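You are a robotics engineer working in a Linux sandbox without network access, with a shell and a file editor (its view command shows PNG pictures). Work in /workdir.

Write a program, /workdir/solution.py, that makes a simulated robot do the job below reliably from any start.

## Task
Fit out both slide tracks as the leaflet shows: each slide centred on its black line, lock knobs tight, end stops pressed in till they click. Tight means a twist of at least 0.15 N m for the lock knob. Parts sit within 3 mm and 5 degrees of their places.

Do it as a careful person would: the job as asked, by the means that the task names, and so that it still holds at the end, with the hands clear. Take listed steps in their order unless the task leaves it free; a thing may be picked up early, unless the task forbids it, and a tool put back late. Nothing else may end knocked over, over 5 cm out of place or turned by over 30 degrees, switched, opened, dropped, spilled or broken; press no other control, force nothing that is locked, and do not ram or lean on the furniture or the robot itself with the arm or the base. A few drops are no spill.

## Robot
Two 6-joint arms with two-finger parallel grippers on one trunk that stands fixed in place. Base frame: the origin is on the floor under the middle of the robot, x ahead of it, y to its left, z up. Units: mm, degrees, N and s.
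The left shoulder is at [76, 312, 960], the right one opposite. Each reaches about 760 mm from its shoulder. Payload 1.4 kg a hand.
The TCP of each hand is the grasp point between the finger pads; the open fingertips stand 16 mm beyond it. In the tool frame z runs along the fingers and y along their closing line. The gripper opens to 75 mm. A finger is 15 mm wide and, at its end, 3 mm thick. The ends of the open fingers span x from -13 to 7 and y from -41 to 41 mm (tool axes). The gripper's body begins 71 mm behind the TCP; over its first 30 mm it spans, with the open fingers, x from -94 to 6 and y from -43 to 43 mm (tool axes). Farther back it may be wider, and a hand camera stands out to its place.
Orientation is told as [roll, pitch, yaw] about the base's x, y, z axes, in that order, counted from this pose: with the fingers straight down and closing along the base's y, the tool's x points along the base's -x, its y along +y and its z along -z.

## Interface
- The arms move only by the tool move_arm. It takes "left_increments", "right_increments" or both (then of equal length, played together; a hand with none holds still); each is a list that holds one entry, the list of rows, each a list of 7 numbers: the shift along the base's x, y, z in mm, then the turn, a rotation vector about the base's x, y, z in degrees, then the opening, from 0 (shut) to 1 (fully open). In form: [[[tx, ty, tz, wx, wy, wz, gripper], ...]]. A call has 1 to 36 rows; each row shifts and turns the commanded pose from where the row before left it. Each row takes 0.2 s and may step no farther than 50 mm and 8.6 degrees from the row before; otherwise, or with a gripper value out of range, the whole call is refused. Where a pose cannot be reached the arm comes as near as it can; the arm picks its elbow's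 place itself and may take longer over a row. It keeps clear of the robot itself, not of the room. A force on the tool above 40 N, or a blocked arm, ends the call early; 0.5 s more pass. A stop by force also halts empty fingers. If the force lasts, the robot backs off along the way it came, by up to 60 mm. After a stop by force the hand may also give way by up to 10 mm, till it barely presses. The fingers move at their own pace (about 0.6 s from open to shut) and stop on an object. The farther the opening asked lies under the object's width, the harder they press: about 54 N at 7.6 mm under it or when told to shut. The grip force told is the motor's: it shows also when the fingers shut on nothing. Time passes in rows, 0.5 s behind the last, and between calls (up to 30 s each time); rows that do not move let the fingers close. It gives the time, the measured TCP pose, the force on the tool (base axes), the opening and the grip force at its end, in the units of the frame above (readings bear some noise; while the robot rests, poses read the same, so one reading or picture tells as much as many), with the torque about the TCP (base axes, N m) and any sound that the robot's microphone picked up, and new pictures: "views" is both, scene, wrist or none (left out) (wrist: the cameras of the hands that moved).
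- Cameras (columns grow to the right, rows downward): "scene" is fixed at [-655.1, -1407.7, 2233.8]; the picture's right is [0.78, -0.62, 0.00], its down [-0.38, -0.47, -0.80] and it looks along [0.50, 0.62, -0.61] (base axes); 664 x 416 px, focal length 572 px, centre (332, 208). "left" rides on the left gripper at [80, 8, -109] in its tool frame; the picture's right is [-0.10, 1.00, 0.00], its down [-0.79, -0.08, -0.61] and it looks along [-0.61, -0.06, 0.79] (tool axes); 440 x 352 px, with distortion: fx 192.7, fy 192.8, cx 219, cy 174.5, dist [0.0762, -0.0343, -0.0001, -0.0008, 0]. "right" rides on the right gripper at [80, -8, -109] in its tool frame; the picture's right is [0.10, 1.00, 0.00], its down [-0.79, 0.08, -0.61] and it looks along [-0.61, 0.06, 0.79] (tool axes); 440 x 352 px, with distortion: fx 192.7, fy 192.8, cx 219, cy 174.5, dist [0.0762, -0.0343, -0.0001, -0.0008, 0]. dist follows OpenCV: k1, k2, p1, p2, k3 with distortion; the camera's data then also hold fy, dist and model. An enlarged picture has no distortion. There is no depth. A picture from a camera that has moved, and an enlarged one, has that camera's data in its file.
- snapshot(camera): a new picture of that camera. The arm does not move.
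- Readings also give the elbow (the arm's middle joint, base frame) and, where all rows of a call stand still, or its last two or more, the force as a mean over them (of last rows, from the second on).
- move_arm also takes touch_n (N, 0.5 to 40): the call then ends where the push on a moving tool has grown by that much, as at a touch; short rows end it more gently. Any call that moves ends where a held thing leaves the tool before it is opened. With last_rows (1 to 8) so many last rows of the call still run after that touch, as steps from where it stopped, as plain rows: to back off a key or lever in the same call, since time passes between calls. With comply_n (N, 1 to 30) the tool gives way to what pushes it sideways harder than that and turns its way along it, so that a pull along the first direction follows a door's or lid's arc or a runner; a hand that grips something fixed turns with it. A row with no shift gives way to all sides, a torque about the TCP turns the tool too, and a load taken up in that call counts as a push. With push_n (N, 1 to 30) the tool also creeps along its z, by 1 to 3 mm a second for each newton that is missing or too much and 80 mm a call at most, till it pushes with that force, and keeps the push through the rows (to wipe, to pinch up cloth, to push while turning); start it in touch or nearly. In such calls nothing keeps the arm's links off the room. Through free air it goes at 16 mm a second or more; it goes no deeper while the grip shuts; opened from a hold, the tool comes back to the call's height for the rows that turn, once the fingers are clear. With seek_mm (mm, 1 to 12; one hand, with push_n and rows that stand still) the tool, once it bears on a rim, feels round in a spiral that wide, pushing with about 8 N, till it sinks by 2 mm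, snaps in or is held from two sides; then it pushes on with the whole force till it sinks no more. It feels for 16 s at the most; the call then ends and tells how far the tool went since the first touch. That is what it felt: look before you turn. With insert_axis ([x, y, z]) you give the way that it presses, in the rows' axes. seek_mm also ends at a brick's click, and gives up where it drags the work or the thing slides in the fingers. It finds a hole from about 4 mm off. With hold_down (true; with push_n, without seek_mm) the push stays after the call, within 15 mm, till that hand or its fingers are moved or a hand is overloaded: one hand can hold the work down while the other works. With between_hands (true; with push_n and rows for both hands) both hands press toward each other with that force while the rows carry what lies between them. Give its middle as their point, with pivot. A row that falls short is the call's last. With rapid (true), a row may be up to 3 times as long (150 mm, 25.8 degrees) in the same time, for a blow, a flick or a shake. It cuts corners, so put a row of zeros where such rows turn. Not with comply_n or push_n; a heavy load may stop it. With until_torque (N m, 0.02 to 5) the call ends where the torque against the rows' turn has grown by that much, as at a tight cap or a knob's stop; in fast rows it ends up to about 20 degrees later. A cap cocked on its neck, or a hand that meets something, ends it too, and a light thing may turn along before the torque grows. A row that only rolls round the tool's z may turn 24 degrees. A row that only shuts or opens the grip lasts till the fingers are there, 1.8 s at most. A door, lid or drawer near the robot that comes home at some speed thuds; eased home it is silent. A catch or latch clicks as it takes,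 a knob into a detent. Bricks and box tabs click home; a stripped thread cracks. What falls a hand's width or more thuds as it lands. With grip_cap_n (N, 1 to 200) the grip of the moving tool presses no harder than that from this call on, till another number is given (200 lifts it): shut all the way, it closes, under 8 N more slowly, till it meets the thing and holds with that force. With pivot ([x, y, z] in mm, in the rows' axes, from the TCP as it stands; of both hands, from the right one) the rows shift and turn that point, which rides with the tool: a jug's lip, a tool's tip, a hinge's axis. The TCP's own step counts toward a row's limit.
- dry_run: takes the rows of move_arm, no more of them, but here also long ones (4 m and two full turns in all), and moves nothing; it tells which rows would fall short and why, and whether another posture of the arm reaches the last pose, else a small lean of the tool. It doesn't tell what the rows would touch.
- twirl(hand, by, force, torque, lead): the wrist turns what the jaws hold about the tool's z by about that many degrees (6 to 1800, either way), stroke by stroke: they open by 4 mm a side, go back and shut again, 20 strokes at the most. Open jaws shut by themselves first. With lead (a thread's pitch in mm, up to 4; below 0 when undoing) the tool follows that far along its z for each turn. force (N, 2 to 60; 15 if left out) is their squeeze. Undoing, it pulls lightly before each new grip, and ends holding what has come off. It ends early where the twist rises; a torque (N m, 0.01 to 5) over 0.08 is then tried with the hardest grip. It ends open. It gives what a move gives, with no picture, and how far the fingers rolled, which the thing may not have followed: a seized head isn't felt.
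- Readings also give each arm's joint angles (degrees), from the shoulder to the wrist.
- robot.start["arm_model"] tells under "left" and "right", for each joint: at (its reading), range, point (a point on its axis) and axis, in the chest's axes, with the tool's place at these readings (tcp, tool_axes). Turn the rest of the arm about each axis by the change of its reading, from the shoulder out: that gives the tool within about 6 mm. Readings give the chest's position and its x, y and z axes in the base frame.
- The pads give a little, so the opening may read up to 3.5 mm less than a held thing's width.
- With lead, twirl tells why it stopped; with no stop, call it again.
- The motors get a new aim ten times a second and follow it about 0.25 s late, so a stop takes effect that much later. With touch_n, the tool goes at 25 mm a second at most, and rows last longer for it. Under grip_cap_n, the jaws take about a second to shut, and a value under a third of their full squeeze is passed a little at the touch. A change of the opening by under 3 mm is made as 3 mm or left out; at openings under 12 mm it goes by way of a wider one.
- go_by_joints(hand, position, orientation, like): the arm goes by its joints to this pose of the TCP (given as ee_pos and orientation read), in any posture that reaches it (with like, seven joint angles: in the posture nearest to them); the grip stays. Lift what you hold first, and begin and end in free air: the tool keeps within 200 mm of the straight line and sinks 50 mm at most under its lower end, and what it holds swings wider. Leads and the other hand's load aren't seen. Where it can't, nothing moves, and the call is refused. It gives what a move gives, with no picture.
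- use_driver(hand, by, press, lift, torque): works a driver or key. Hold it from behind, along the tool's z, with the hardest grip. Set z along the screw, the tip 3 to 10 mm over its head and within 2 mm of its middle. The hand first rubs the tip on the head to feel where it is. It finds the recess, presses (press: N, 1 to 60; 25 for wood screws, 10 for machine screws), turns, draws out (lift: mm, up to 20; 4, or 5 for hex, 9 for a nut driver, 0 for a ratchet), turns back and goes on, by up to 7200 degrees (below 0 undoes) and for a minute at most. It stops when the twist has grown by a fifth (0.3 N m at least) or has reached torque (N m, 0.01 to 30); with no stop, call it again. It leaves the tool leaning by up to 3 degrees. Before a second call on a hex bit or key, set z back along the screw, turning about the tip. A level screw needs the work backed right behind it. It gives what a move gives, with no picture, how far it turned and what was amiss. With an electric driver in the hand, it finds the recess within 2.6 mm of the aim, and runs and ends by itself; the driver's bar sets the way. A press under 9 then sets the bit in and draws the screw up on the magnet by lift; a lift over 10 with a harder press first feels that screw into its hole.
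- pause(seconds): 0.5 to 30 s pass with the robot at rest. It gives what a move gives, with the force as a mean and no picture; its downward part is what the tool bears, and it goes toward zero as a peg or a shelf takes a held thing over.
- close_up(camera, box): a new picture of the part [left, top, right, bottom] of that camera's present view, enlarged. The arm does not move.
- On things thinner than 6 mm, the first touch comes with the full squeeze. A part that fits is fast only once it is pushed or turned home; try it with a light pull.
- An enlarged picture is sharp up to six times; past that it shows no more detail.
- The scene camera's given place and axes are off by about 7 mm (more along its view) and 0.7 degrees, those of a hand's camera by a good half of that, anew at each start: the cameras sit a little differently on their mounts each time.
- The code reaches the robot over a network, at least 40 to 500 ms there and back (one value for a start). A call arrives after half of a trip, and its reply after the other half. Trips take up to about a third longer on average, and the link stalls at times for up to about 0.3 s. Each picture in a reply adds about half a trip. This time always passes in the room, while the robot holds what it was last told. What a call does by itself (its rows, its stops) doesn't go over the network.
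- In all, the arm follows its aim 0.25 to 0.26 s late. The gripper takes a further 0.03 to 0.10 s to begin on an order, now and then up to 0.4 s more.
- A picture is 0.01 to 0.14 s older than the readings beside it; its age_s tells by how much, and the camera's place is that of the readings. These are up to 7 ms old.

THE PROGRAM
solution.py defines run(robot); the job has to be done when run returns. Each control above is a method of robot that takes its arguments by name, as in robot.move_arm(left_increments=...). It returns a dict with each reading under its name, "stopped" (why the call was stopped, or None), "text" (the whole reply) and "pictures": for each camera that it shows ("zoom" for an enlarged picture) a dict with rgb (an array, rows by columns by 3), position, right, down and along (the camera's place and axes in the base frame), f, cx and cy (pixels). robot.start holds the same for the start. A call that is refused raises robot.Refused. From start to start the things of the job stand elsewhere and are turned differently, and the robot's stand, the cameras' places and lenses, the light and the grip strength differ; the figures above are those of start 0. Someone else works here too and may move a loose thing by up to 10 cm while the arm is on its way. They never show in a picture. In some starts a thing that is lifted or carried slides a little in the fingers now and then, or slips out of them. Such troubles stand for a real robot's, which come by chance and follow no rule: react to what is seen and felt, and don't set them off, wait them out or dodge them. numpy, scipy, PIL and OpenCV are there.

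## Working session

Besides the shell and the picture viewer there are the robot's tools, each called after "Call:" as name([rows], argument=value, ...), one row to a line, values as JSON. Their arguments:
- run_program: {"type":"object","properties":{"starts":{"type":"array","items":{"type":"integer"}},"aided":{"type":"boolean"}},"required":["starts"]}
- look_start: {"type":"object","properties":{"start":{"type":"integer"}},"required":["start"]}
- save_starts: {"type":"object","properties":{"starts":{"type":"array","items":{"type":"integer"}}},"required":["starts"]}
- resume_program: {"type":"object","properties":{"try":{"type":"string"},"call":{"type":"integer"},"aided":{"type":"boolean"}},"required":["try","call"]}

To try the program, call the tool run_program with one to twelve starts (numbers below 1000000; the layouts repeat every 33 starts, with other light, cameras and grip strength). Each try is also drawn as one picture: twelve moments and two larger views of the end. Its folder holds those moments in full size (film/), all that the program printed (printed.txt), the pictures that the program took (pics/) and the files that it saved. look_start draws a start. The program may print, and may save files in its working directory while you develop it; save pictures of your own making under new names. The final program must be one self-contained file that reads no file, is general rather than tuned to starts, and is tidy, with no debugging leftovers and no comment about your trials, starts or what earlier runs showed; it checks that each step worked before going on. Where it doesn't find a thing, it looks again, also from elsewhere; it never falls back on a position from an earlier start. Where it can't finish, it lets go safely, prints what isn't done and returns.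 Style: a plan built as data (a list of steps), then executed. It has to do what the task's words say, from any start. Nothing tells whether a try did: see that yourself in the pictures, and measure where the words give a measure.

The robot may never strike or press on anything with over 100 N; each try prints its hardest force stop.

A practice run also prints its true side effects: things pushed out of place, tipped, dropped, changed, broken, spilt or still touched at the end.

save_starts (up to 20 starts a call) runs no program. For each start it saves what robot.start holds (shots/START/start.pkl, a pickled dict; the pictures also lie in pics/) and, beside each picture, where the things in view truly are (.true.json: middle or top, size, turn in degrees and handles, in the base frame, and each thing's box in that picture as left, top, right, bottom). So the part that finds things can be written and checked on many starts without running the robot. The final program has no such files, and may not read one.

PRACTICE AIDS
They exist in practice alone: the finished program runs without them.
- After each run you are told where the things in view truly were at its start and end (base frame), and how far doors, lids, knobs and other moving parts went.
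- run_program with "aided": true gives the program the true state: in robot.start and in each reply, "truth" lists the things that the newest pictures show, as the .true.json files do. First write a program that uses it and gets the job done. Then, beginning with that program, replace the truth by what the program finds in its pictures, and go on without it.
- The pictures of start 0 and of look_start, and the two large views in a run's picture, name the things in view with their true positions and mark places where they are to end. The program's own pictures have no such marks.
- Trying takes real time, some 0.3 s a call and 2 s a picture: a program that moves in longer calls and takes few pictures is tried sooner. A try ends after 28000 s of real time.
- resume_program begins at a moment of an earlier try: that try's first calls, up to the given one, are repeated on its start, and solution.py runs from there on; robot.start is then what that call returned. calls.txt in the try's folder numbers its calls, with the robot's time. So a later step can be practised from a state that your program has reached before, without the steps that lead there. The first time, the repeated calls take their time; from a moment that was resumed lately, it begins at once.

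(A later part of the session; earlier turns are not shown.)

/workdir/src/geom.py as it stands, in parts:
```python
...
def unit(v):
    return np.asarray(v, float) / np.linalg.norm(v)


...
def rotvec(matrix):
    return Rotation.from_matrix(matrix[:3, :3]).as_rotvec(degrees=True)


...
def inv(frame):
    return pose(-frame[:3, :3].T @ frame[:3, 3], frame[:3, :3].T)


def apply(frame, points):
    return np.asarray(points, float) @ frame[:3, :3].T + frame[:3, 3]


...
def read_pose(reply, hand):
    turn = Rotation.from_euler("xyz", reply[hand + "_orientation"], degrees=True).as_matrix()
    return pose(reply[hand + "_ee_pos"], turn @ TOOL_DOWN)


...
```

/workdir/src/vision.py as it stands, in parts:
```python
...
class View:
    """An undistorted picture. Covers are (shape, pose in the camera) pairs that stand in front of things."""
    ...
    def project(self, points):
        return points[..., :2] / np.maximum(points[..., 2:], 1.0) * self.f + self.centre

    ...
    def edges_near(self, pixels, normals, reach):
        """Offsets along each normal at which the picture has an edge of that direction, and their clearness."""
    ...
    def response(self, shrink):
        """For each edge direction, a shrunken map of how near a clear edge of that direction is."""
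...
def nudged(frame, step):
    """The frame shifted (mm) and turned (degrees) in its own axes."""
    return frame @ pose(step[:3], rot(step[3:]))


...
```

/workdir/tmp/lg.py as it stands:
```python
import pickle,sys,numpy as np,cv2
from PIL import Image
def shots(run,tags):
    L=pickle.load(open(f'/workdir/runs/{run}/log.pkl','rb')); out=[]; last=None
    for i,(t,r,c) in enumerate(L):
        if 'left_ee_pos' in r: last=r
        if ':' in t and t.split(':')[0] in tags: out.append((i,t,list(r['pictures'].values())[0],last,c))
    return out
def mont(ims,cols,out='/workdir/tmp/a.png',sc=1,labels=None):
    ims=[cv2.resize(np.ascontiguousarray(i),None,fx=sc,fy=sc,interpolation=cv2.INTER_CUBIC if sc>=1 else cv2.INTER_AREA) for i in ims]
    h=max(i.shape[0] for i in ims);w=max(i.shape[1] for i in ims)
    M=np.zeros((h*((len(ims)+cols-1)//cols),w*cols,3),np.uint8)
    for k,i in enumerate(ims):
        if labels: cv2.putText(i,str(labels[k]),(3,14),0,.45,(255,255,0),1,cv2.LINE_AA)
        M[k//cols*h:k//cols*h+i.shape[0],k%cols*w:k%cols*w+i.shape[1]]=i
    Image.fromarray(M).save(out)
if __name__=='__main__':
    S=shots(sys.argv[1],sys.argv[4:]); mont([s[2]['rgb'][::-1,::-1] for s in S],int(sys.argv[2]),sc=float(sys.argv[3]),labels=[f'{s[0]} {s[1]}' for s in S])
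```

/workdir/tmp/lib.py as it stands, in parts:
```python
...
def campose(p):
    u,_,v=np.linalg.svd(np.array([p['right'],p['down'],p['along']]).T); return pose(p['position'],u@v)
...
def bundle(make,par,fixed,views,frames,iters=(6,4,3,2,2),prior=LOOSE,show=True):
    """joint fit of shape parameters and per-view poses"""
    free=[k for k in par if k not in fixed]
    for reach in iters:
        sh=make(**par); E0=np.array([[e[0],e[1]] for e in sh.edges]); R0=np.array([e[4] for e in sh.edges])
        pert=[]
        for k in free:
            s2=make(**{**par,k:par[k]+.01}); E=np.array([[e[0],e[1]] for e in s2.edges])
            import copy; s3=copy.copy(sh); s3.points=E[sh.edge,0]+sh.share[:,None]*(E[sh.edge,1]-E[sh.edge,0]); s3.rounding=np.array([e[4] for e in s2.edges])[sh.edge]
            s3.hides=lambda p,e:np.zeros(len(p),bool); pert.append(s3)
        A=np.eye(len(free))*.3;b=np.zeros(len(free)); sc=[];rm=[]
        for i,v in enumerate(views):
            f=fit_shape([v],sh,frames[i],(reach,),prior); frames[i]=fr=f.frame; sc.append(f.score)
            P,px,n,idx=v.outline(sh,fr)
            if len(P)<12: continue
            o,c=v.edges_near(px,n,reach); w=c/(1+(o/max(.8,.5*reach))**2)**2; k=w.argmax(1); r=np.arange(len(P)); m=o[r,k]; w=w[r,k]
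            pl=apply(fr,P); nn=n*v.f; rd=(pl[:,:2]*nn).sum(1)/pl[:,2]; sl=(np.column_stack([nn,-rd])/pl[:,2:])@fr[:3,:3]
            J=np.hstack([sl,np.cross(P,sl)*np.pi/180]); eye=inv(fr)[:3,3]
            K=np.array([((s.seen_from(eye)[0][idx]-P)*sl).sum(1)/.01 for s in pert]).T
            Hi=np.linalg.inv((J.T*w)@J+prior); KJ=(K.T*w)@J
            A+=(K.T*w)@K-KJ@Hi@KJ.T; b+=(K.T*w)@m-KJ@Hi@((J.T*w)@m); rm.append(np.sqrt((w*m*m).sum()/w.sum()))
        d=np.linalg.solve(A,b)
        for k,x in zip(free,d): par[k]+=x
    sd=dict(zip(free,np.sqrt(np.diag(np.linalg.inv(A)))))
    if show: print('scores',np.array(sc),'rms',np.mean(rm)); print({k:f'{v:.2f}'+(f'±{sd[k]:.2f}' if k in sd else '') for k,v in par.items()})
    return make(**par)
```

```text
goq right t 33.3 err [-2.53  2.61  0.32] q [20.3 19.5 70.6 79.7 14.4 44.2] dq [ 0.3  -0.47  0.56 -0.27 -0.61 -0.72] F [-4.3, -2.3, -3.6] None []
goq right t 35.1 err [ 3.78  2.25 -2.67] q [-4.5 15.5 75.  84.3  0.4  0.8] dq [ 0.55  0.41  0.07 -0.78  0.38  0.85] F [4.7, -0.9, 2.7] None []
goq right t 36.9 err [-2.43 -0.25 -4.87] q [-30.    9.7  81.6  84.1   0.5 -29.9] dq [-0.01 -0.29  1.55 -0.82  0.49  0.06] F [3.0, -2.2, 2.2] None []
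goq right t 39.1 err [ 0.46 -1.16  1.66] q [-44.9  -9.2 109.   70.8   0.1  -1. ] dq [ 0.1   0.73 -0.98  0.74  0.02 -1.09] F [1.7, -1.7, 2.0] None []
real 28.78299617767334

start 8: the program ran to its end; ended at 42 s after 34 calls; force stops 0; side effects: none; picture: runs/007_start8/film.png
truly, at the start (base frame, mm): snap slide middle [347.0, -317.0, 752.0], turned -126.0 degrees; hinge car middle [343.0, -221.0, 762.0], turned -149.0 degrees; eye slide middle [519.0, -465.0, 760.0], turned 70.0 degrees; snap slide middle [398.0, -407.0, 752.0], turned 4.0 degrees; hinge car middle [359.0, -562.0, 762.0], turned 45.0 degrees; eye slide middle [710.0, -389.0, 760.0], turned 94.0 degrees; lock knob middle [578.0, 300.0, 752.0], turned 32.0 degrees; lock knob middle [731.0, 146.0, 752.0], turned 43.0 degrees; end stop middle [434.0, 221.0, 751.0], turned -115.0 degrees; end stop middle [387.0, 320.0, 751.0], turned -129.0 degrees; end stop middle [482.0, 171.0, 751.0], turned 72.0 degrees; end stop middle [498.0, 279.0, 751.0], turned -105.0 degrees; slide track leaflet middle [735.0, -136.0, 873.0], turned -91.0 degrees
truly, at the end (base frame, mm): snap slide middle [347.0, -317.0, 752.0], turned -126.0 degrees; hinge car middle [343.0, -221.0, 762.0], turned -149.0 degrees; eye slide middle [519.0, -465.0, 760.0], turned 70.0 degrees; snap slide middle [398.0, -407.0, 752.0], turned 4.0 degrees; hinge car middle [359.0, -562.0, 762.0], turned 45.0 degrees; eye slide middle [710.0, -389.0, 760.0], turned 94.0 degrees; lock knob middle [578.0, 300.0, 752.0], turned 32.0 degrees; lock knob middle [731.0, 146.0, 752.0], turned 43.0 degrees; end stop middle [434.0, 221.0, 751.0], turned -115.0 degrees; end stop middle [387.0, 320.0, 751.0], turned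 -129.0 degrees; end stop middle [482.0, 171.0, 751.0], turned 72.0 degrees; end stop middle [498.0, 279.0, 751.0], turned -105.0 degrees; hood bow middle [490.0, -629.0, 836.0], turned 0.0 degrees; hood bow middle [490.0, -701.0, 836.0], turned 0.0 degrees
.2] dq [ 0.72  0.72 -0.58  0.46  0.14  0.22] F [2.3, -0.7, 0.7] None []
goq left t 8.6 err [-1.18  0.25 -0.95] q [-42.    4.4  85.9  79.3   0.1 -20. ] dq [-0.05 -0.63  0.92 -0.66  0.13  0.05] F [-2.6, 2.2, -3.0] None []
grip left t 10.5 err [-1.38 -0.35 -0.85] [-0.34 -0.2  -0.22] q [-42.2   4.4  85.9  79.3   0.2 -20. ] dq [-0.2 -0.6  0.9 -0.7  0.2 -0. ] F [-2.1, 1.7, -2.6] None
grip left t 12.6 err [-1.08 -0.35 -1.15] [-0.27 -0.01 -0.22] q [-42.1   4.6  85.7  79.5   0.2 -19.9] dq [-0.1 -0.4  0.7 -0.5  0.2  0.1] F [-0.9, 0.6, -1.5] None
grip left t 14.6 err [-1.08 -0.35 -1.15] [-0.27 -0.01 -0.22] q [-42.1   4.6  85.7  79.5   0.2 -19.9] dq [-0.1 -0.4  0.7 -0.5  0.2  0.1] F [-0.3, 0.8, -1.5] None
goq left t 17.1 err [-2.33 -1.91  0.42] q [-20.2  19.5  70.6  79.7 -14.5 -44.6] dq [-0.22 -0.51  0.59 -0.26  0.48  0.41] F [-4.9, 2.0, -4.1] None []
goq left t 19.1 err [ 3.58 -0.55 -1.47] q [ 4.6 15.5 74.7 84.6 -0.6 -0.8] dq [-0.4   0.57 -0.4  -0.36 -0.67 -0.8 ] F [4.0, 0.2, 1.9] None []
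goq left t 21.2 err [ 2.07  1.65 -0.87] q [30.  10.7 79.4 85.  -0.2 29.7] dq [ 0.02  0.64 -0.54 -0.03 -0.17 -0.27] F [3.4, 1.7, 1.7] None []
goq left t 23.5 err [1.46 0.16 1.36] q [ 44.7  -9.3 109.1  70.6  -0.    0.4] dq [-0.33  0.73 -0.91  0.68 -0.04  0.36] F [2.7, 1.7, 2.0] None []
goq right t 26.8 err [-0.18 -1.55  0.25] q [41.7  4.2 85.8 79.4 -0.3 19.9] dq [-0.36 -0.77  0.8  -0.57 -0.31 -0.17] F [-2.6, -0.3, -1.1] None []
grip right t 28.7 err [-0.48 -0.85  0.35] [ 0.53 -0.12 -0.04] q [41.8  4.4 85.6 79.5 -0.4 19.8] dq [-0.2 -0.6  0.6 -0.5 -0.4 -0.2] F [-1.9, -1.5, -1.9] None
grip right t 30.8 err [-0.38 -1.35 -0.05] [ 0.25 -0.23 -0.09] q [41.8  4.5 85.5 79.7  0.  19.9] dq [-0.2 -0.5  0.5 -0.3  0.  -0.1] F [-1.9, -2.2, -1.6] None
grip right t 32.9 err [-0.48 -1.15 -0.15] [ 0.18 -0.05 -0.09] q [41.8  4.6 85.4 79.8 -0.1 20. ] dq [-0.2 -0.4  0.4 -0.2 -0.1  0. ] F [-1.0, -2.2, -2.1] None
goq right t 35.4 err [-2.83  2.41  2.52] q [20.3 19.4 70.3 80.1 14.6 44.6] dq [ 0.38 -0.61  0.25  0.06 -0.33 -0.37] F [-5.1, -2.8, -3.7] None []
goq right t 37.3 err [ 3.18  0.55 -2.37] q [-4.7 15.4 75.  84.4  0.4  0.3] dq [ 0.33  0.42  0.   -0.62  0.43  0.33] F [0.6, -1.0, 0.1] None []
goq right t 39.2 err [ 1.77  1.25 -0.07] q [-29.4  10.3  79.7  85.1   0.3 -29.6] dq [ 0.51  0.29 -0.3   0.11  0.32  0.39] F [0.3, 0.6, 0.1] None []
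goq right t 41.7 err [0.86 0.44 0.36] q [-44.6  -9.5 109.5  70.4   0.   -0.4] dq [ 0.34  0.53 -0.52  0.48  0.02 -0.45] F [3.2, -2.0, 2.0] None []
real 30.035080194473267

start 9: the program ran to its end; ended at 50 s after 34 calls; force stops 0; side effects: none; picture: runs/007_start9/film.png
truly, at the start (base frame, mm): snap slide middle [314.0, -38.0, 752.0], turned -58.0 degrees; hinge car middle [332.0, 89.0, 762.0], turned -67.0 degrees; eye slide middle [521.0, -228.0, 760.0], turned 54.0 degrees; snap slide middle [460.0, -287.0, 752.0], turned -34.0 degrees; hinge car middle [599.0, -186.0, 762.0], turned -105.0 degrees; eye slide middle [434.0, -201.0, 760.0], turned 131.0 degrees; lock knob middle [537.0, 515.0, 752.0], turned 138.0 degrees; lock knob middle [467.0, 378.0, 752.0], turned 94.0 degrees; end stop middle [328.0, 334.0, 751.0], turned 33.0 degrees; end stop middle [353.0, 489.0, 751.0], turned 158.0 degrees; end stop middle [658.0, 354.0, 751.0], turned 175.0 degrees; end stop middle [447.0, 449.0, 751.0], turned -173.0 degrees
truly, at the end (base frame, mm): hinge car middle [332.0, 89.0, 762.0], turned -67.0 degrees; eye slide middle [521.0, -228.0, 760.0], turned 54.0 degrees; snap slide middle [460.0, -287.0, 752.0], turned -34.0 degrees; hinge car middle [599.0, -186.0, 762.0], turned -105.0 degrees; eye slide middle [434.0, -201.0, 760.0], turned 131.0 degrees; lock knob middle [537.0, 515.0, 752.0], turned 138.0 degrees; lock knob middle [467.0, 378.0, 752.0], turned 94.0 degrees; end stop middle [328.0, 334.0, 751.0], turned 33.0 degrees; end stop middle [353.0, 489.0, 751.0], turned 158.0 degrees; end stop middle [658.0, 354.0, 751.0], turned 175.0 degrees; end stop middle [447.0, 449.0, 751.0], turned -173.0 degrees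; hood bow middle [490.0, -429.0, 836.0], turned 0.0 degrees; hood bow middle [490.0, -501.0, 836.0], turned 0.0 degrees; thumb nut middle [328.0, -650.0, 750.0], turned -90.0 degrees; teak pad middle [490.0, -570.0, 750.0], turned -90.0 degrees; teak pad middle [490.0, -638.0, 750.0], turned -90.0 degrees
   0.5] dq [ 0.19  0.73  0.03 -0.25  0.38  0.48] F [1.9, -2.4, 2.3] None []
goq left t 10.6 err [-0.18  0.65 -0.85] q [-41.9   4.8  85.4  79.7   0.2 -19.7] dq [ 0.16 -0.13  0.35 -0.19  0.23  0.33] F [-2.2, 2.4, -3.5] None []
grip left t 12.9 err [-0.68 -0.25 -0.95] [-0.23  0.08 -0.32] q [-42.    4.8  85.4  79.8   0.3 -19.7] dq [-0.  -0.2  0.4 -0.2  0.3  0.3] F [-1.3, 1.5, -2.3] None
grip left t 15.5 err [-0.38 -0.05 -0.75] [-0.14  0.05 -0.21] q [-42.    4.8  85.4  79.8   0.1 -19.8] dq [-0.  -0.2  0.4 -0.2  0.1  0.2] F [-0.7, 1.2, -2.2] None
grip left t 18.1 err [-0.18  0.05 -0.65] [-0.14  0.05 -0.21] q [-42.    4.8  85.3  79.8   0.2 -19.8] dq [-0.  -0.2  0.3 -0.2  0.2  0.2] F [-0.7, 1.2, -1.6] None
goq left t 21.0 err [-3.33 -1.21  1.22] q [-20.   19.3  70.6  80.  -14.3 -44.5] dq [-0.07 -0.54  0.42  0.12  0.72  0.52] F [-2.0, 0.9, -1.7] None []
goq left t 23.4 err [ 4.38 -1.45 -1.37] q [ 4.5 15.7 74.4 84.7 -0.6 -0.8] dq [-0.52  0.75 -0.66 -0.28 -0.57 -0.82] F [0.7, -0.3, -1.1] None []
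goq left t 25.8 err [ 2.87  0.35 -2.37] q [29.6 10.6 79.8 84.7 -0.5 29.3] dq [-0.39  0.65 -0.17 -0.33 -0.49 -0.77] F [3.0, 0.9, 2.0] None []
goq left t 28.6 err [0.16 0.26 1.66] q [ 44.7  -9.7 109.4  70.6  -0.2   0.6] dq [-0.25  0.36 -0.67  0.61 -0.19  0.64] F [2.3, 1.3, 2.5] None []
goq right t 31.9 err [0.42 1.15 0.45] q [42.   4.9 85.  79.7 -0.3 19.5] dq [ 0.01 -0.09  0.01 -0.33 -0.31 -0.49] F [-2.9, -2.5, -2.1] None []
grip right t 34.3 err [-0.28  1.95  0.65] [ 0.43 -0.16  0.74] q [42.2  4.9 85.  79.7 -0.3 19.5] dq [ 0.2 -0.1 -0.  -0.3 -0.3 -0.5] F [-2.2, -1.4, 0.4] None
grip right t 36.8 err [-0.48  1.85  0.35] [0.23 0.08 0.72] q [42.2  5.2 84.7 80.1 -0.3 19.5] dq [ 0.2  0.2 -0.3  0.1 -0.3 -0.5] F [-1.5, -1.9, -1.8] None
grip right t 39.4 err [-0.38  1.85  0.45] [0.23 0.08 0.72] q [42.2  5.2 84.7 80.  -0.3 19.5] dq [ 0.2  0.2 -0.3  0.  -0.3 -0.5] F [-0.6, -0.2, -0.5] None
goq right t 42.3 err [-5.33  0.61 -0.28] q [20.2 19.1 71.3 79.9 14.6 44.5] dq [ 0.25 -0.92  1.3  -0.13 -0.35 -0.38] F [-1.2, -0.2, -0.2] None []
goq right t 44.6 err [ 1.78 -1.75 -2.97] q [-5.1 15.2 75.5 84.2  0.5  0.1] dq [-0.09  0.19  0.44 -0.73  0.41  0.11] F [0.1, 0.4, -1.0] None []
goq right t 47.0 err [ 1.87 -1.85 -0.57] q [-30.   10.5  79.6  84.8   0.3 -29.5] dq [-0.01  0.48 -0.42 -0.18  0.31  0.48] F [4.2, -1.5, 1.2] None []
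goq right t 49.7 err [ 0.86 -0.76  0.46] q [-44.7  -9.3 109.3  70.4   0.2  -0.6] dq [ 0.28  0.62 -0.61  0.39  0.2  -0.61] F [2.4, -2.0, 1.3] None []
real 34.73650574684143
```

```bash
cd /workdir; head -c 600 runs/007_start0/printed.txt; echo; cat > tmp/t.py <<'E'
exec(open('/workdir/tmp/lib.py').read())
ims=[shots(f'007_start{s}',['park'])[0][2]['rgb'] for s in range(10)]
mont(ims,3,sc=.8,labels=list(range(10)))
ims=[];lb=[]
for s in (0,3,5):
    S=shots(f'007_start{s}',['first','survey']); ims+=[x[2]['rgb'][::-1,::-1] for x in S]; lb+=[f'{s} {x[1]}' for x in S]
mont(ims,4,out='tmp/b.png',sc=.8,labels=lb)
E
python tmp/t.py
```

```text
{'stopped': None, 'text': 'every row is in reach', 'every row is in reach': '', 'truth': [{'name': 'snap slide', 'centre': [427.0, -296.0, 752.0], 'size': [32.0, 34.0, 25.0], 'yaw': 169.0, 'tilt': 0, 'foot_top_z': [740.0, 765.0]}, {'name': 'hinge car', 'centre': [418.0, -440.0, 762.0], 'size': [62.0, 34.0, 44.0], 'yaw': -78.0, 'tilt': 0, 'foot_top_z': [740.0, 784.0]}, {'name': 'eye slide', 'centre': [617.0, -337.0, 760.0], 'size': [32.0, 34.0, 40.0], 'yaw': 50.0, 'tilt': 0, 'foot_top_z': [740.0, 780.0]}, {'name': 'snap slide', 'centre': [369.0, -209.0, 752.0], 'size': [32.0, 34.0, 25.0], 'yaw'
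```

View /workdir/tmp/a.png

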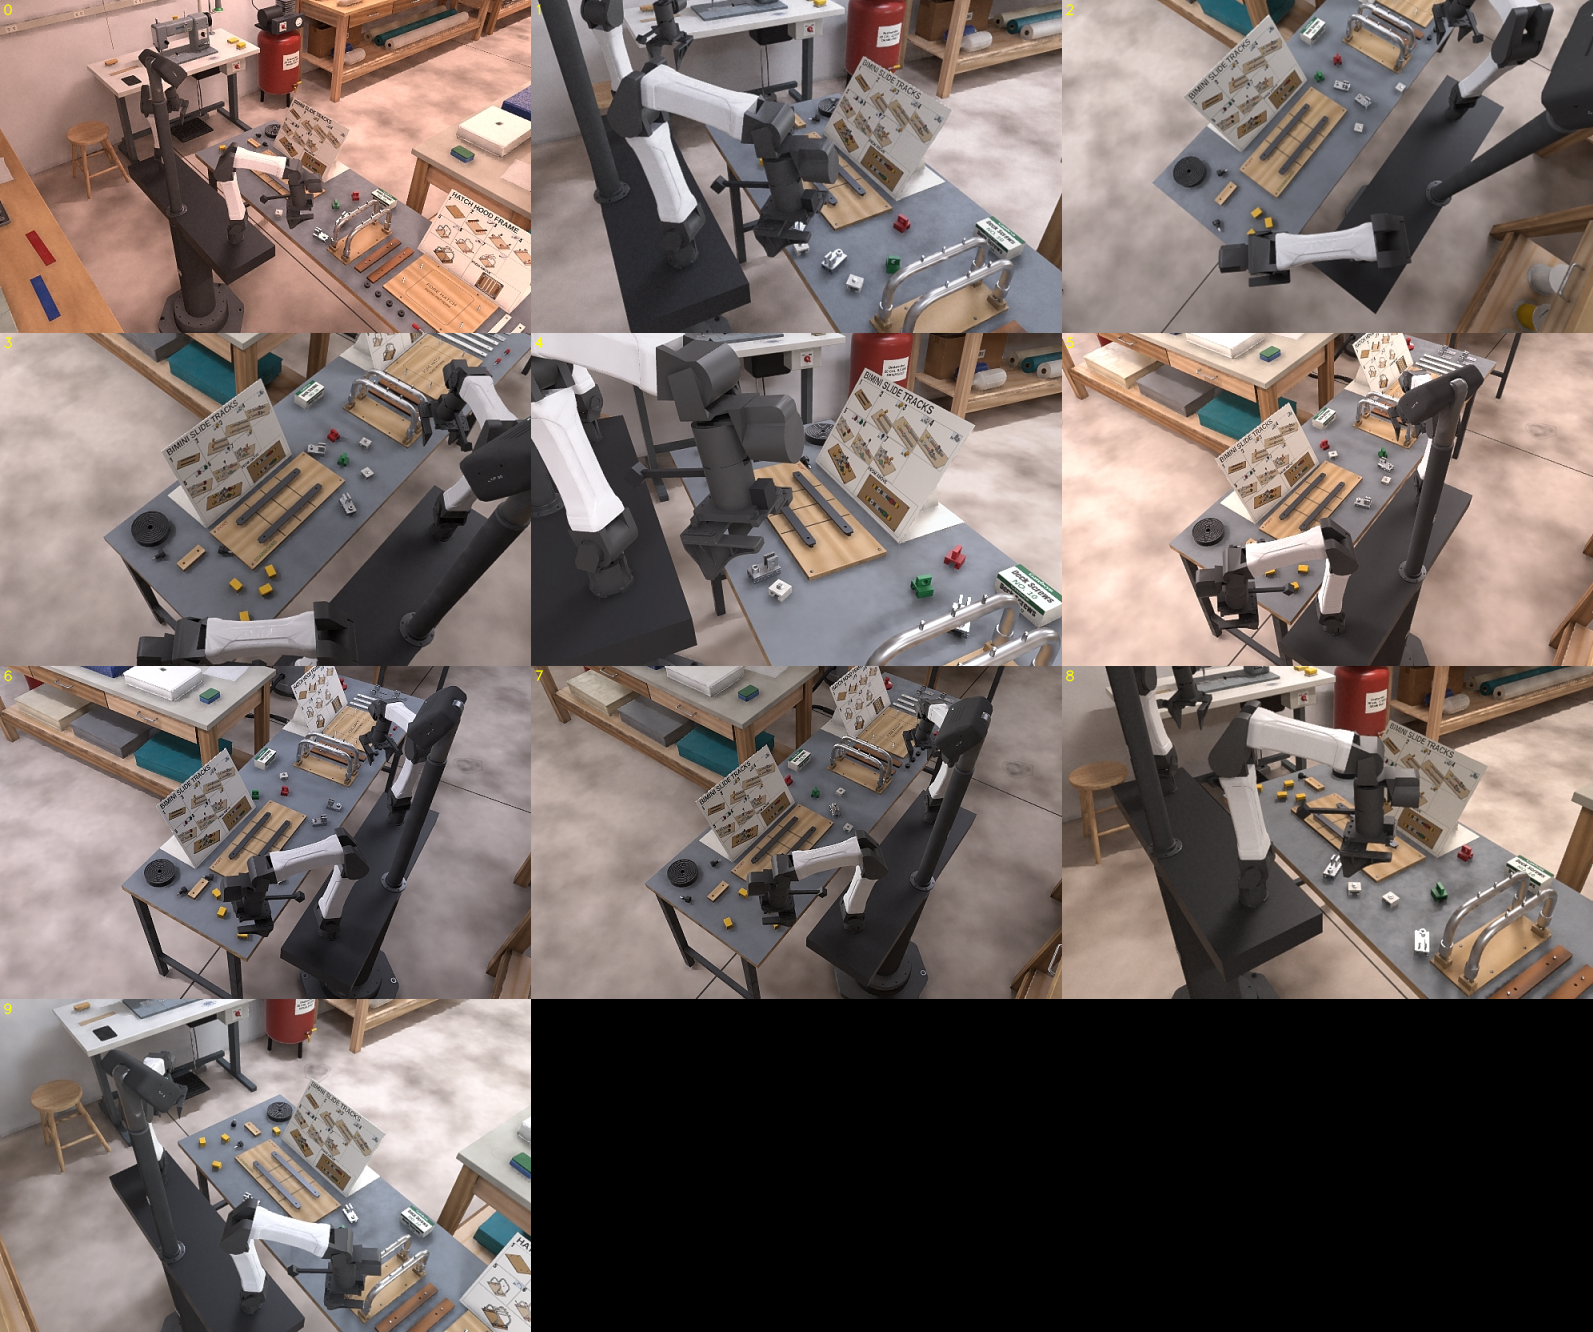

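View /workdir/tmp/b.png

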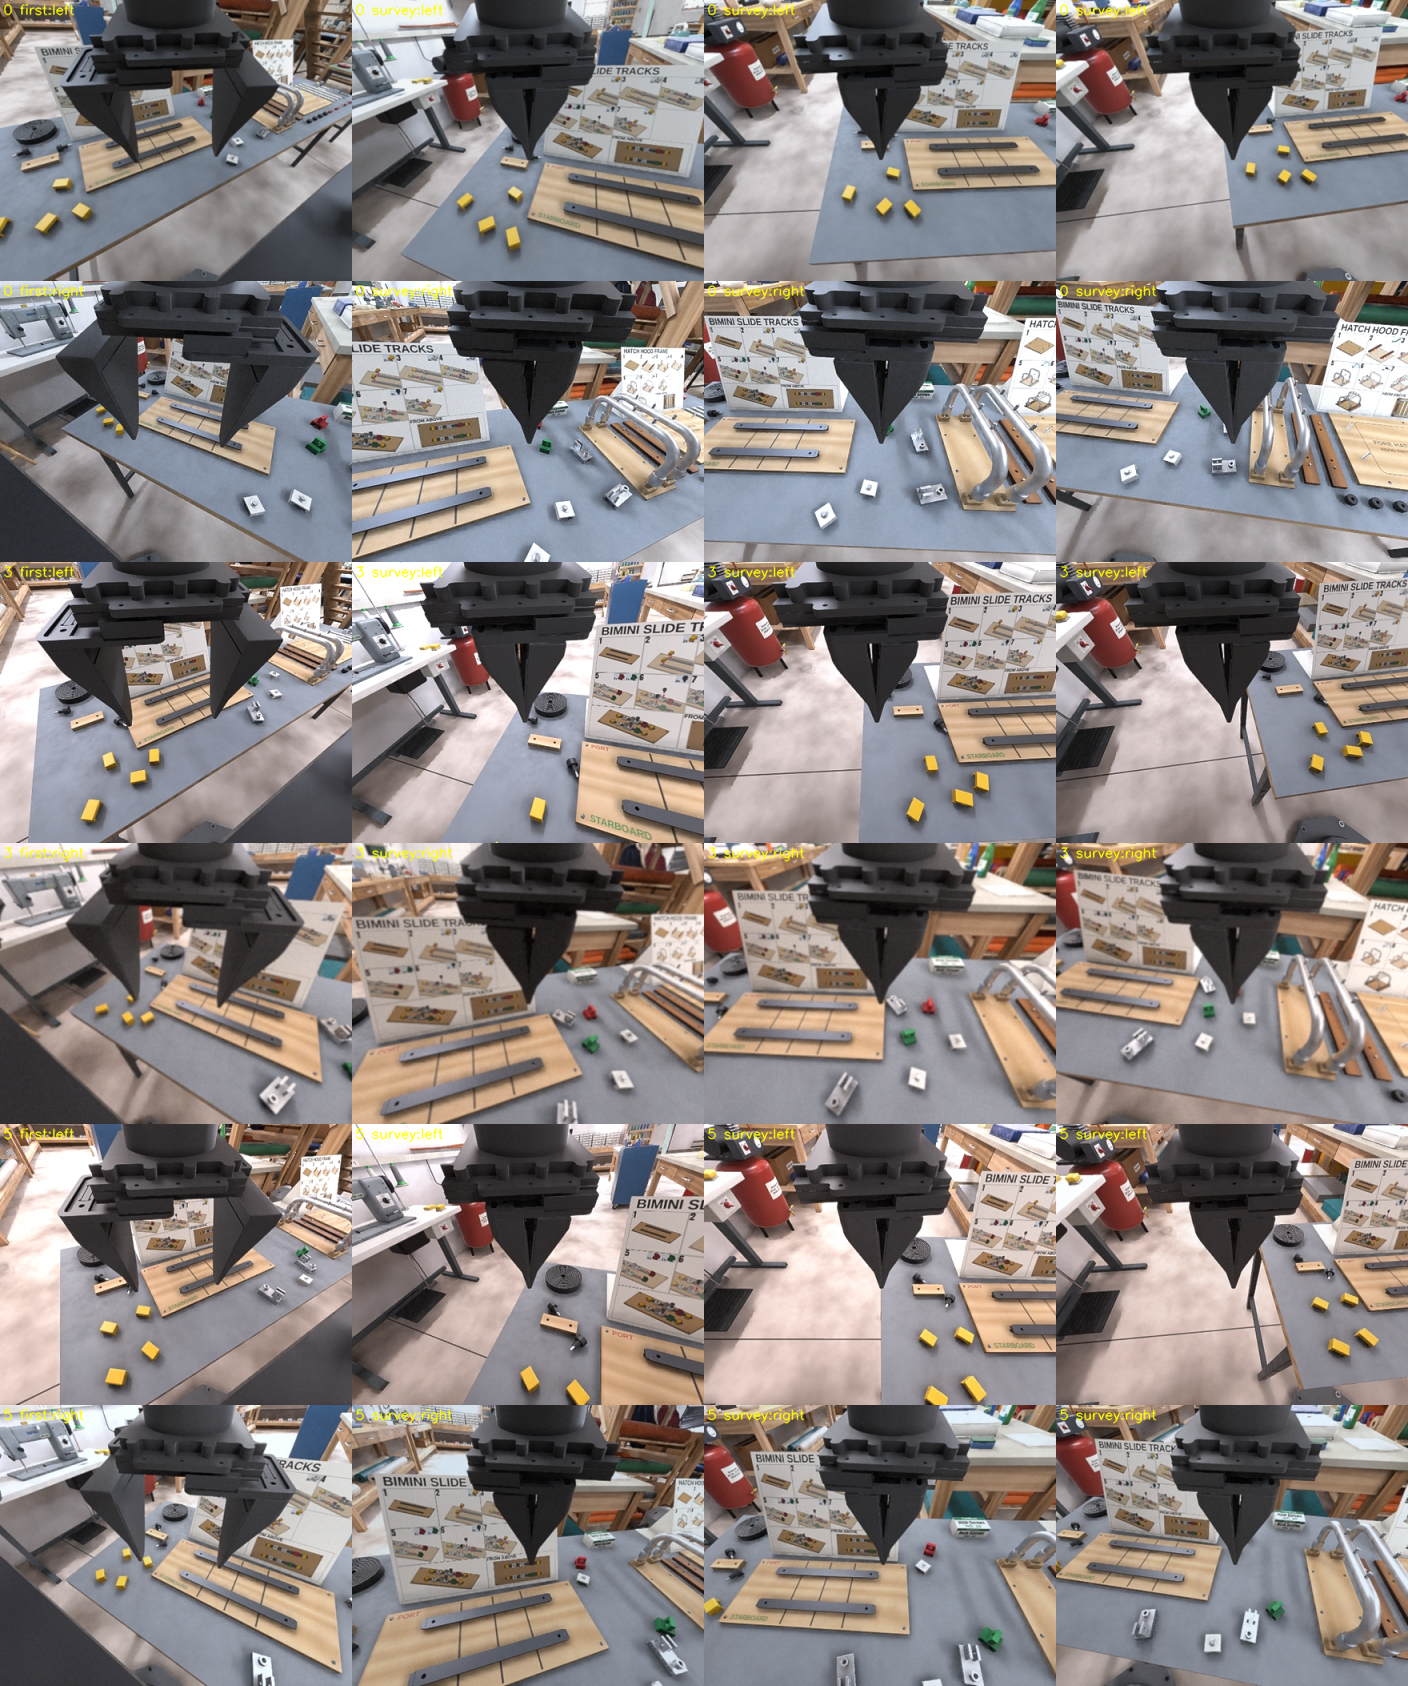

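```bash
cd /workdir; cat > tmp/t.py <<'E'
exec(open('/workdir/tmp/lib.py').read())
ims=[];lb=[]
for s in (0,3):
    S=shots(f'007_start{s}',['own']); ims+=[x[2]['rgb'][::-1,::-1] for x in S]; lb+=[f'{s} {x[1]} {x[3][x[1][4:]+"_finger_gap"]}' for x in S]
mont(ims,3,sc=1,labels=lb)
S=shots('007_start0',['own']); print({k:v for k,v in S[0][2].items() if k!='rgb'}); print(S[0][3].keys())
for s in range(10):
    for x in shots(f'007_start{s}',['first']):
        h=x[1].split(':')[1]; C=inv(read_pose(x[3],h))@campose(x[2]); print(s,h,C[:3,3],rotvec(C),x[2]['f'],x[2]['cx'],x[2]['cy'])
E
python tmp/t.py
```

```text
{'position': array([ 179.1,  145.9, 1133.1]), 'right': array([ 0.47,  0.88, -0.04]), 'down': array([ 0.61, -0.29,  0.74]), 'along': array([ 0.64, -0.37, -0.67]), 'f': 474.6, 'cx': 217.3, 'cy': 133.3, 'age_s': 0.038}
dict_keys(['stopped', 'text', 'time_s', 'left_ee_pos', 'left_orientation', 'left_contact_force', 'left_mean force', 'left_torque', 'left_finger_gap', 'left_finger_force', 'left_joint angles', 'left_elbow', 'right_ee_pos', 'right_orientation', 'right_contact_force', 'right_mean force', 'right_torque', 'right_finger_gap', 'right_finger_force', 'right_joint angles', 'right_elbow', "left joints allow a turn about the tool's z of", 'chest position', 'chest axes', 'truth', 'pictures'])
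0 left [  80.      8.27 -108.76] [-28.35 -31.35  91.93] 193.0 217.7 173.4
0 right [  80.77   -7.92 -110.34] [-30.6  -27.56  81.09] 193.0 217.7 173.4
1 left [  80.04    6.77 -108.74] [-28.38 -31.5   91.92] 193.0 217.7 173.4
1 right [  80.42   -6.63 -109.94] [-30.6  -27.56  80.96] 193.0 217.7 173.4
2 left [  79.18    7.24 -108.43] [-28.46 -31.16  91.81] 193.0 217.7 173.4
2 right [  80.38   -7.24 -110.47] [-30.64 -27.58  80.98] 193.0 217.7 173.4
3 left [  81.15    8.02 -108.71] [-28.31 -31.45  91.86] 193.0 217.7 173.4
3 right [  79.76   -7.5  -110.52] [-30.52 -27.64  81.12] 193.0 217.7 173.4
4 left [  80.12    6.43 -109.12] [-28.37 -31.36  91.77] 193.0 217.7 173.4
4 right [  78.93   -6.52 -109.96] [-30.56 -27.51  81.02] 193.0 217.7 173.4
5 left [  79.61    7.72 -108.61] [-28.44 -31.4   91.82] 193.0 217.7 173.4
5 right [  80.51   -7.09 -109.97] [-30.65 -27.67  81.06] 193.0 217.7 173.4
6 left [  80.99    8.72 -108.94] [-28.48 -31.35  91.89] 193.0 217.7 173.4
6 right [  80.05   -8.17 -110.43] [-30.76 -27.76  81.03] 193.0 217.7 173.4
7 left [  79.65    7.17 -108.5 ] [-28.41 -31.45  92.01] 193.0 217.7 173.4
7 right [  80.42   -7.41 -110.25] [-30.74 -27.59  80.98] 193.0 217.7 173.4
8 left [  80.32    6.5  -108.72] [-28.35 -31.47  91.87] 193.0 217.7 173.4
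8 right [  79.83   -7.07 -110.22] [-30.66 -27.66  81.07] 193.0 217.7 173.4
9 left [  81.07    6.39 -108.64] [-28.38 -31.38  91.89] 193.0 217.7 173.4
9 right [  80.02   -7.01 -110.15] [-30.66 -27.55  80.94] 193.0 217.7 173.4
```

View /workdir/tmp/a.png

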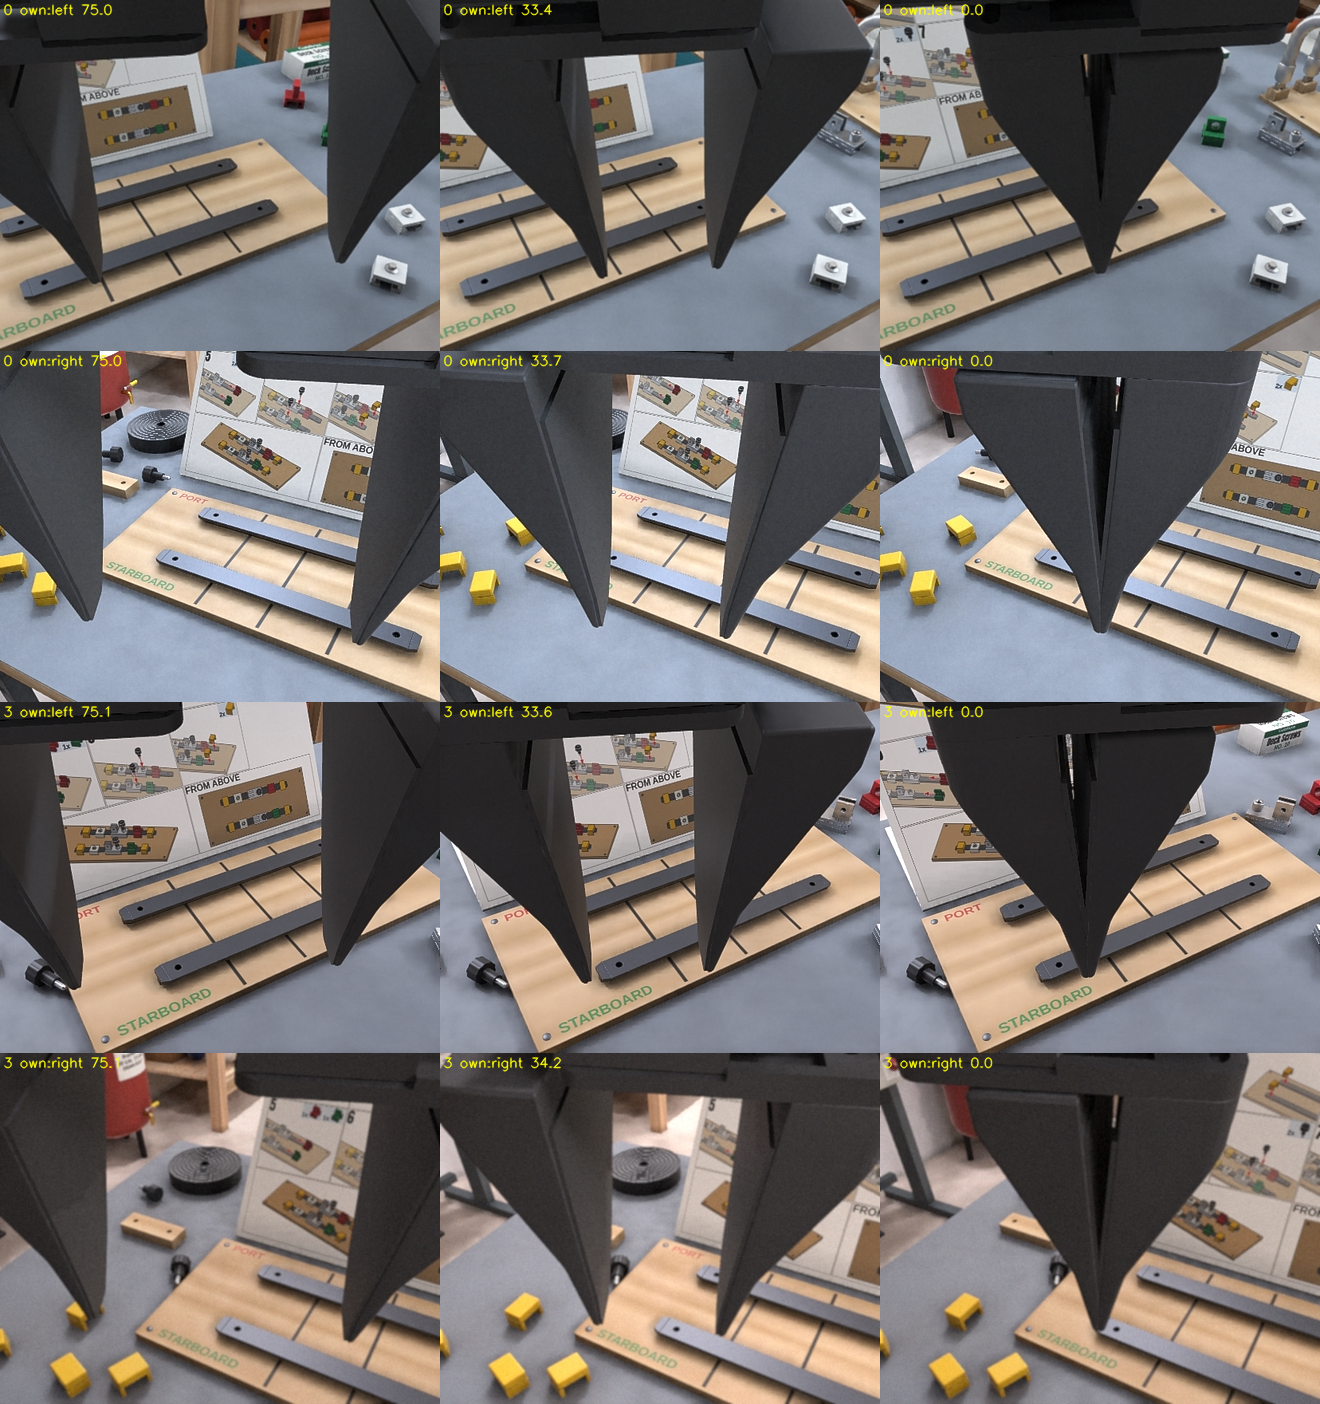

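```bash
cd /workdir; cat > tmp/fitfing.py <<'E'
exec(open('/workdir/tmp/lib.py').read())
par=dict(ax0=6,ay0=2,ax1=6,ay1=7,az1=-4,ax2=6,ay2=27,az2=-45,bx0=6,by0=0,bx1=-5,by1=0,bz1=16,bx2=-35,by2=2,bz2=-22,tz=16.)
def segs(p,shut):
    A=np.array([[p['ax0'],p['ay0'],p['tz']],[p['ax1'],p['ay1'],p['az1']],[p['ax2'],p['ay2'],p['az2']]],float)
    B=np.array([[p['bx0'],p['by0'],p['tz']],[p['bx1'],p['by1'],p['bz1']],[p['bx2'],p['by2'],p['bz2']]],float)
    L=[(A[0],A[1],14,.12,.9),(A[1],A[2],20,.08,.85),(B[0],A[0],3,.3,.7)]
    if not shut: L+=[(B[0],B[1],6,.2,.8),(B[1],B[2],20,.1,.9)]
    return L
def pts(p,gap):
    P=[];T=[]
    for s in(1,-1):
        for a,b,n,u0,u1 in segs(p,gap<5):
            u=np.linspace(u0,u1,n)[:,None]; P.append((a+u*(b-a)+[0,gap/2,0])*[1,s,1]); T.append(np.tile(unit(b-a)*[1,s,1],(n,1)))
    return np.vstack(P),np.vstack(T)
cams=[]
for s in range(10):
    S=shots(f'007_start{s}',['own'])
    for h in('left','right'):
        ss=[x for x in S if x[1].endswith(h)]; C0=inv(read_pose(ss[0][3],h))@campose(ss[0][2])
        g=[x[3][h+'_finger_gap'] for x in ss]; g[0]=75; g[2]=0
        cams.append(dict(s=s,h=h,C0=C0,V=[View(x[2]) for x in ss],g=g,x=np.zeros(7)))
def proj(c,k,p,x):
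    P,T=pts(p,c['g'][k]+(x[6] if k==1 else 0)); F=inv(nudged(c['C0'],x[:6])); v=c['V'][k]
    a=v.project(apply(F,P)); d=v.project(apply(F,P+.1*T))-a; d/=np.linalg.norm(d,axis=1)[:,None]
    return a,d[:,::-1]*[1,-1]
# coarse: dark silhouette edges
for c in cams:
    best=None
    for dx in np.arange(-8,8.1,1):
        for dy in np.arange(-8,8.1,1):
            x=np.array([dx,dy,0,0,0,0,0.]); t=0
            for k in(1,2):
                a,n=proj(c,k,par,x); M=c['V'][k].response(3); b=np.round(np.arctan2(n[:,1],n[:,0])*8/np.pi).astype(int)%8
                u=np.clip(np.round(a/3).astype(int),0,[M.shape[2]-1,M.shape[1]-1]); t+=M[b,u[:,1],u[:,0]].sum()
            if best is None or t>best[0]: best=(t,x)
    c['x']=best[1]
free=[k for k in par if k not in('tz','az2','bz2')]; p0=dict(par)
PR=np.diag([1/2.5]*3+[1/.3]*3+[1/.3])**2
for reach in(10,8,8,6,6,4,4,3,3,2,2,2):
    A=np.eye(len(free))*.05; b=np.array([(p0[k]-par[k])*.05 for k in free]); st=[]; rm=[]
    for c in cams:
        Js=[];Ks=[];ms=[];ws=[]
        for k in range(3):
            a,n=proj(c,k,par,c['x']); v=c['V'][k]; ok=(a>3).all(1)&(a<v.size-4).all(1)
            o,cl=v.edges_near(a,n,reach); w=cl/(1+(o/max(.8,.5*reach))**2)**2; j=w.argmax(1); r=np.arange(len(a))
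            ms.append(o[r,j]); ws.append(w[r,j]*ok)
            Js.append(np.array([((proj(c,k,par,c['x']+.01*e)[0]-a)*n).sum(1)/.01 for e in np.eye(7)]).T)
            Ks.append(np.array([((proj(c,k,{**par,q:par[q]+.01},c['x'])[0]-a)*n).sum(1)/.01 for q in free]).T)
        J,K,m,w=np.vstack(Js),np.vstack(Ks),np.concatenate(ms),np.concatenate(ws)
        Hi=np.linalg.inv((J.T*w)@J+PR); KJ=(K.T*w)@J; g=(J.T*w)@m-PR@c['x']
        A+=(K.T*w)@K-KJ@Hi@KJ.T; b+=(K.T*w)@m-KJ@Hi@g; st.append((Hi,KJ,g)); rm.append(np.sqrt((w*m*m).sum()/w.sum())); c['w']=w.mean()
    d=np.linalg.solve(A,b)
    for k,x in zip(free,d): par[k]+=x
    for c,(Hi,KJ,g) in zip(cams,st): c['x']=c['x']+Hi@(g-KJ.T@d)
sd=dict(zip(free,np.sqrt(np.diag(np.linalg.inv(A)))))
print({k:f'{v:.2f}'+(f'±{sd[k]:.2f}' if k in sd else '') for k,v in par.items()})
for c,r in zip(cams,rm): print(c['s'],c['h'][0],c['x'],round(r,2),round(c['w'],2))
pickle.dump((par,[(c['s'],c['h'],nudged(c['C0'],c['x'][:6])) for c in cams]),open('tmp/fing.pkl','wb'))
ims=[]
for c in cams[:1]+cams[7:8]:
    for k in range(3):
        im=c['V'][k].rgb.copy()
        for p in proj(c,k,par,c['x'])[0]: cv2.circle(im,tuple(int(round(x*16)) for x in p),12,(255,0,255),-1,cv2.LINE_AA,4)
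        ims.append(im[::-1,::-1])
mont(ims,3)
E
time python tmp/fitfing.py
```

```text
{'ax0': '7.77±0.56', 'ay0': '1.53±0.03', 'ax1': '8.02±0.55', 'ay1': '6.27±0.04', 'az1': '-11.72±0.20', 'ax2': '8.48±0.55', 'ay2': '19.85±0.10', 'az2': '-45.00', 'bx0': '6.76±0.57', 'by0': '-0.72±0.05', 'bx1': '-5.20±0.60', 'by1': '-1.12±0.05', 'bz1': '14.43±0.29', 'bx2': '-36.48±0.62', 'by2': '0.33±0.06', 'bz2': '-22.00', 'tz': '16.00'}
0 l [-2.13 -1.24 -4.21 -0.02 -0.14 -0.21  0.91] 0.2 0.78
0 r [ 1.21 -1.26 10.81  0.02 -0.39 -0.12  0.98] 0.24 0.74
1 l [ 1.85  1.05  5.66 -0.04  0.1  -0.42  0.91] 0.22 0.74
1 r [ 2.92 -3.32  2.36 -0.1   0.45  0.    1.02] 0.23 0.75
2 l [-0.28 -2.35 -0.9  -0.14  0.39  0.19  1.05] 0.21 0.8
2 r [-1.08 -1.12  2.4   0.21 -0.26  0.5   0.86] 0.21 0.77
3 l [-5.3  -0.63  5.32  0.15 -0.1   0.34  0.95] 0.23 0.77
3 r [ 1.17 -1.64  3.66 -0.05 -0.5  -0.22  0.95] 0.2 0.77
4 l [ 5.33 -1.23  3.31 -0.15 -0.31  0.43  1.  ] 0.23 0.77
4 r [-0.52 -2.14  6.5  -0.01 -0.26  0.06  0.93] 0.2 0.79
5 l [-0.01  1.86 -2.59 -0.28 -0.41 -0.    0.9 ] 0.22 0.78
5 r [ 1.36 -1.9  -4.79 -0.02  0.12 -0.47  0.92] 0.22 0.8
6 l [ 2.15 -0.99  0.77  0.5  -0.15 -0.41  0.8 ] 0.21 0.77
6 r [-0.22  0.17  6.65  0.03 -0.15 -0.05  0.97] 0.22 0.77
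7 l [-3.21 -0.48  0.03  0.49 -0.11  0.07  1.06] 0.22 0.77
7 r [-1.64 -2.73  1.17  0.03  0.17  0.23  1.03] 0.22 0.73
8 l [ 2.15  2.16  1.98  0.16  0.52 -0.19  0.93] 0.23 0.75
8 r [-1.26  0.45 -3.99 -0.08 -0.06  0.16  0.98] 0.19 0.8
9 l [-3.54 -2.76 -5.65 -0.15 -0.07 -0.04  1.11] 0.21 0.81
9 r [-1.72 -2.82  1.77  0.11  0.03 -0.17  1.1 ] 0.21 0.76
real	0m33.889s
user	0m31.410s
sys	0m2.256s
```

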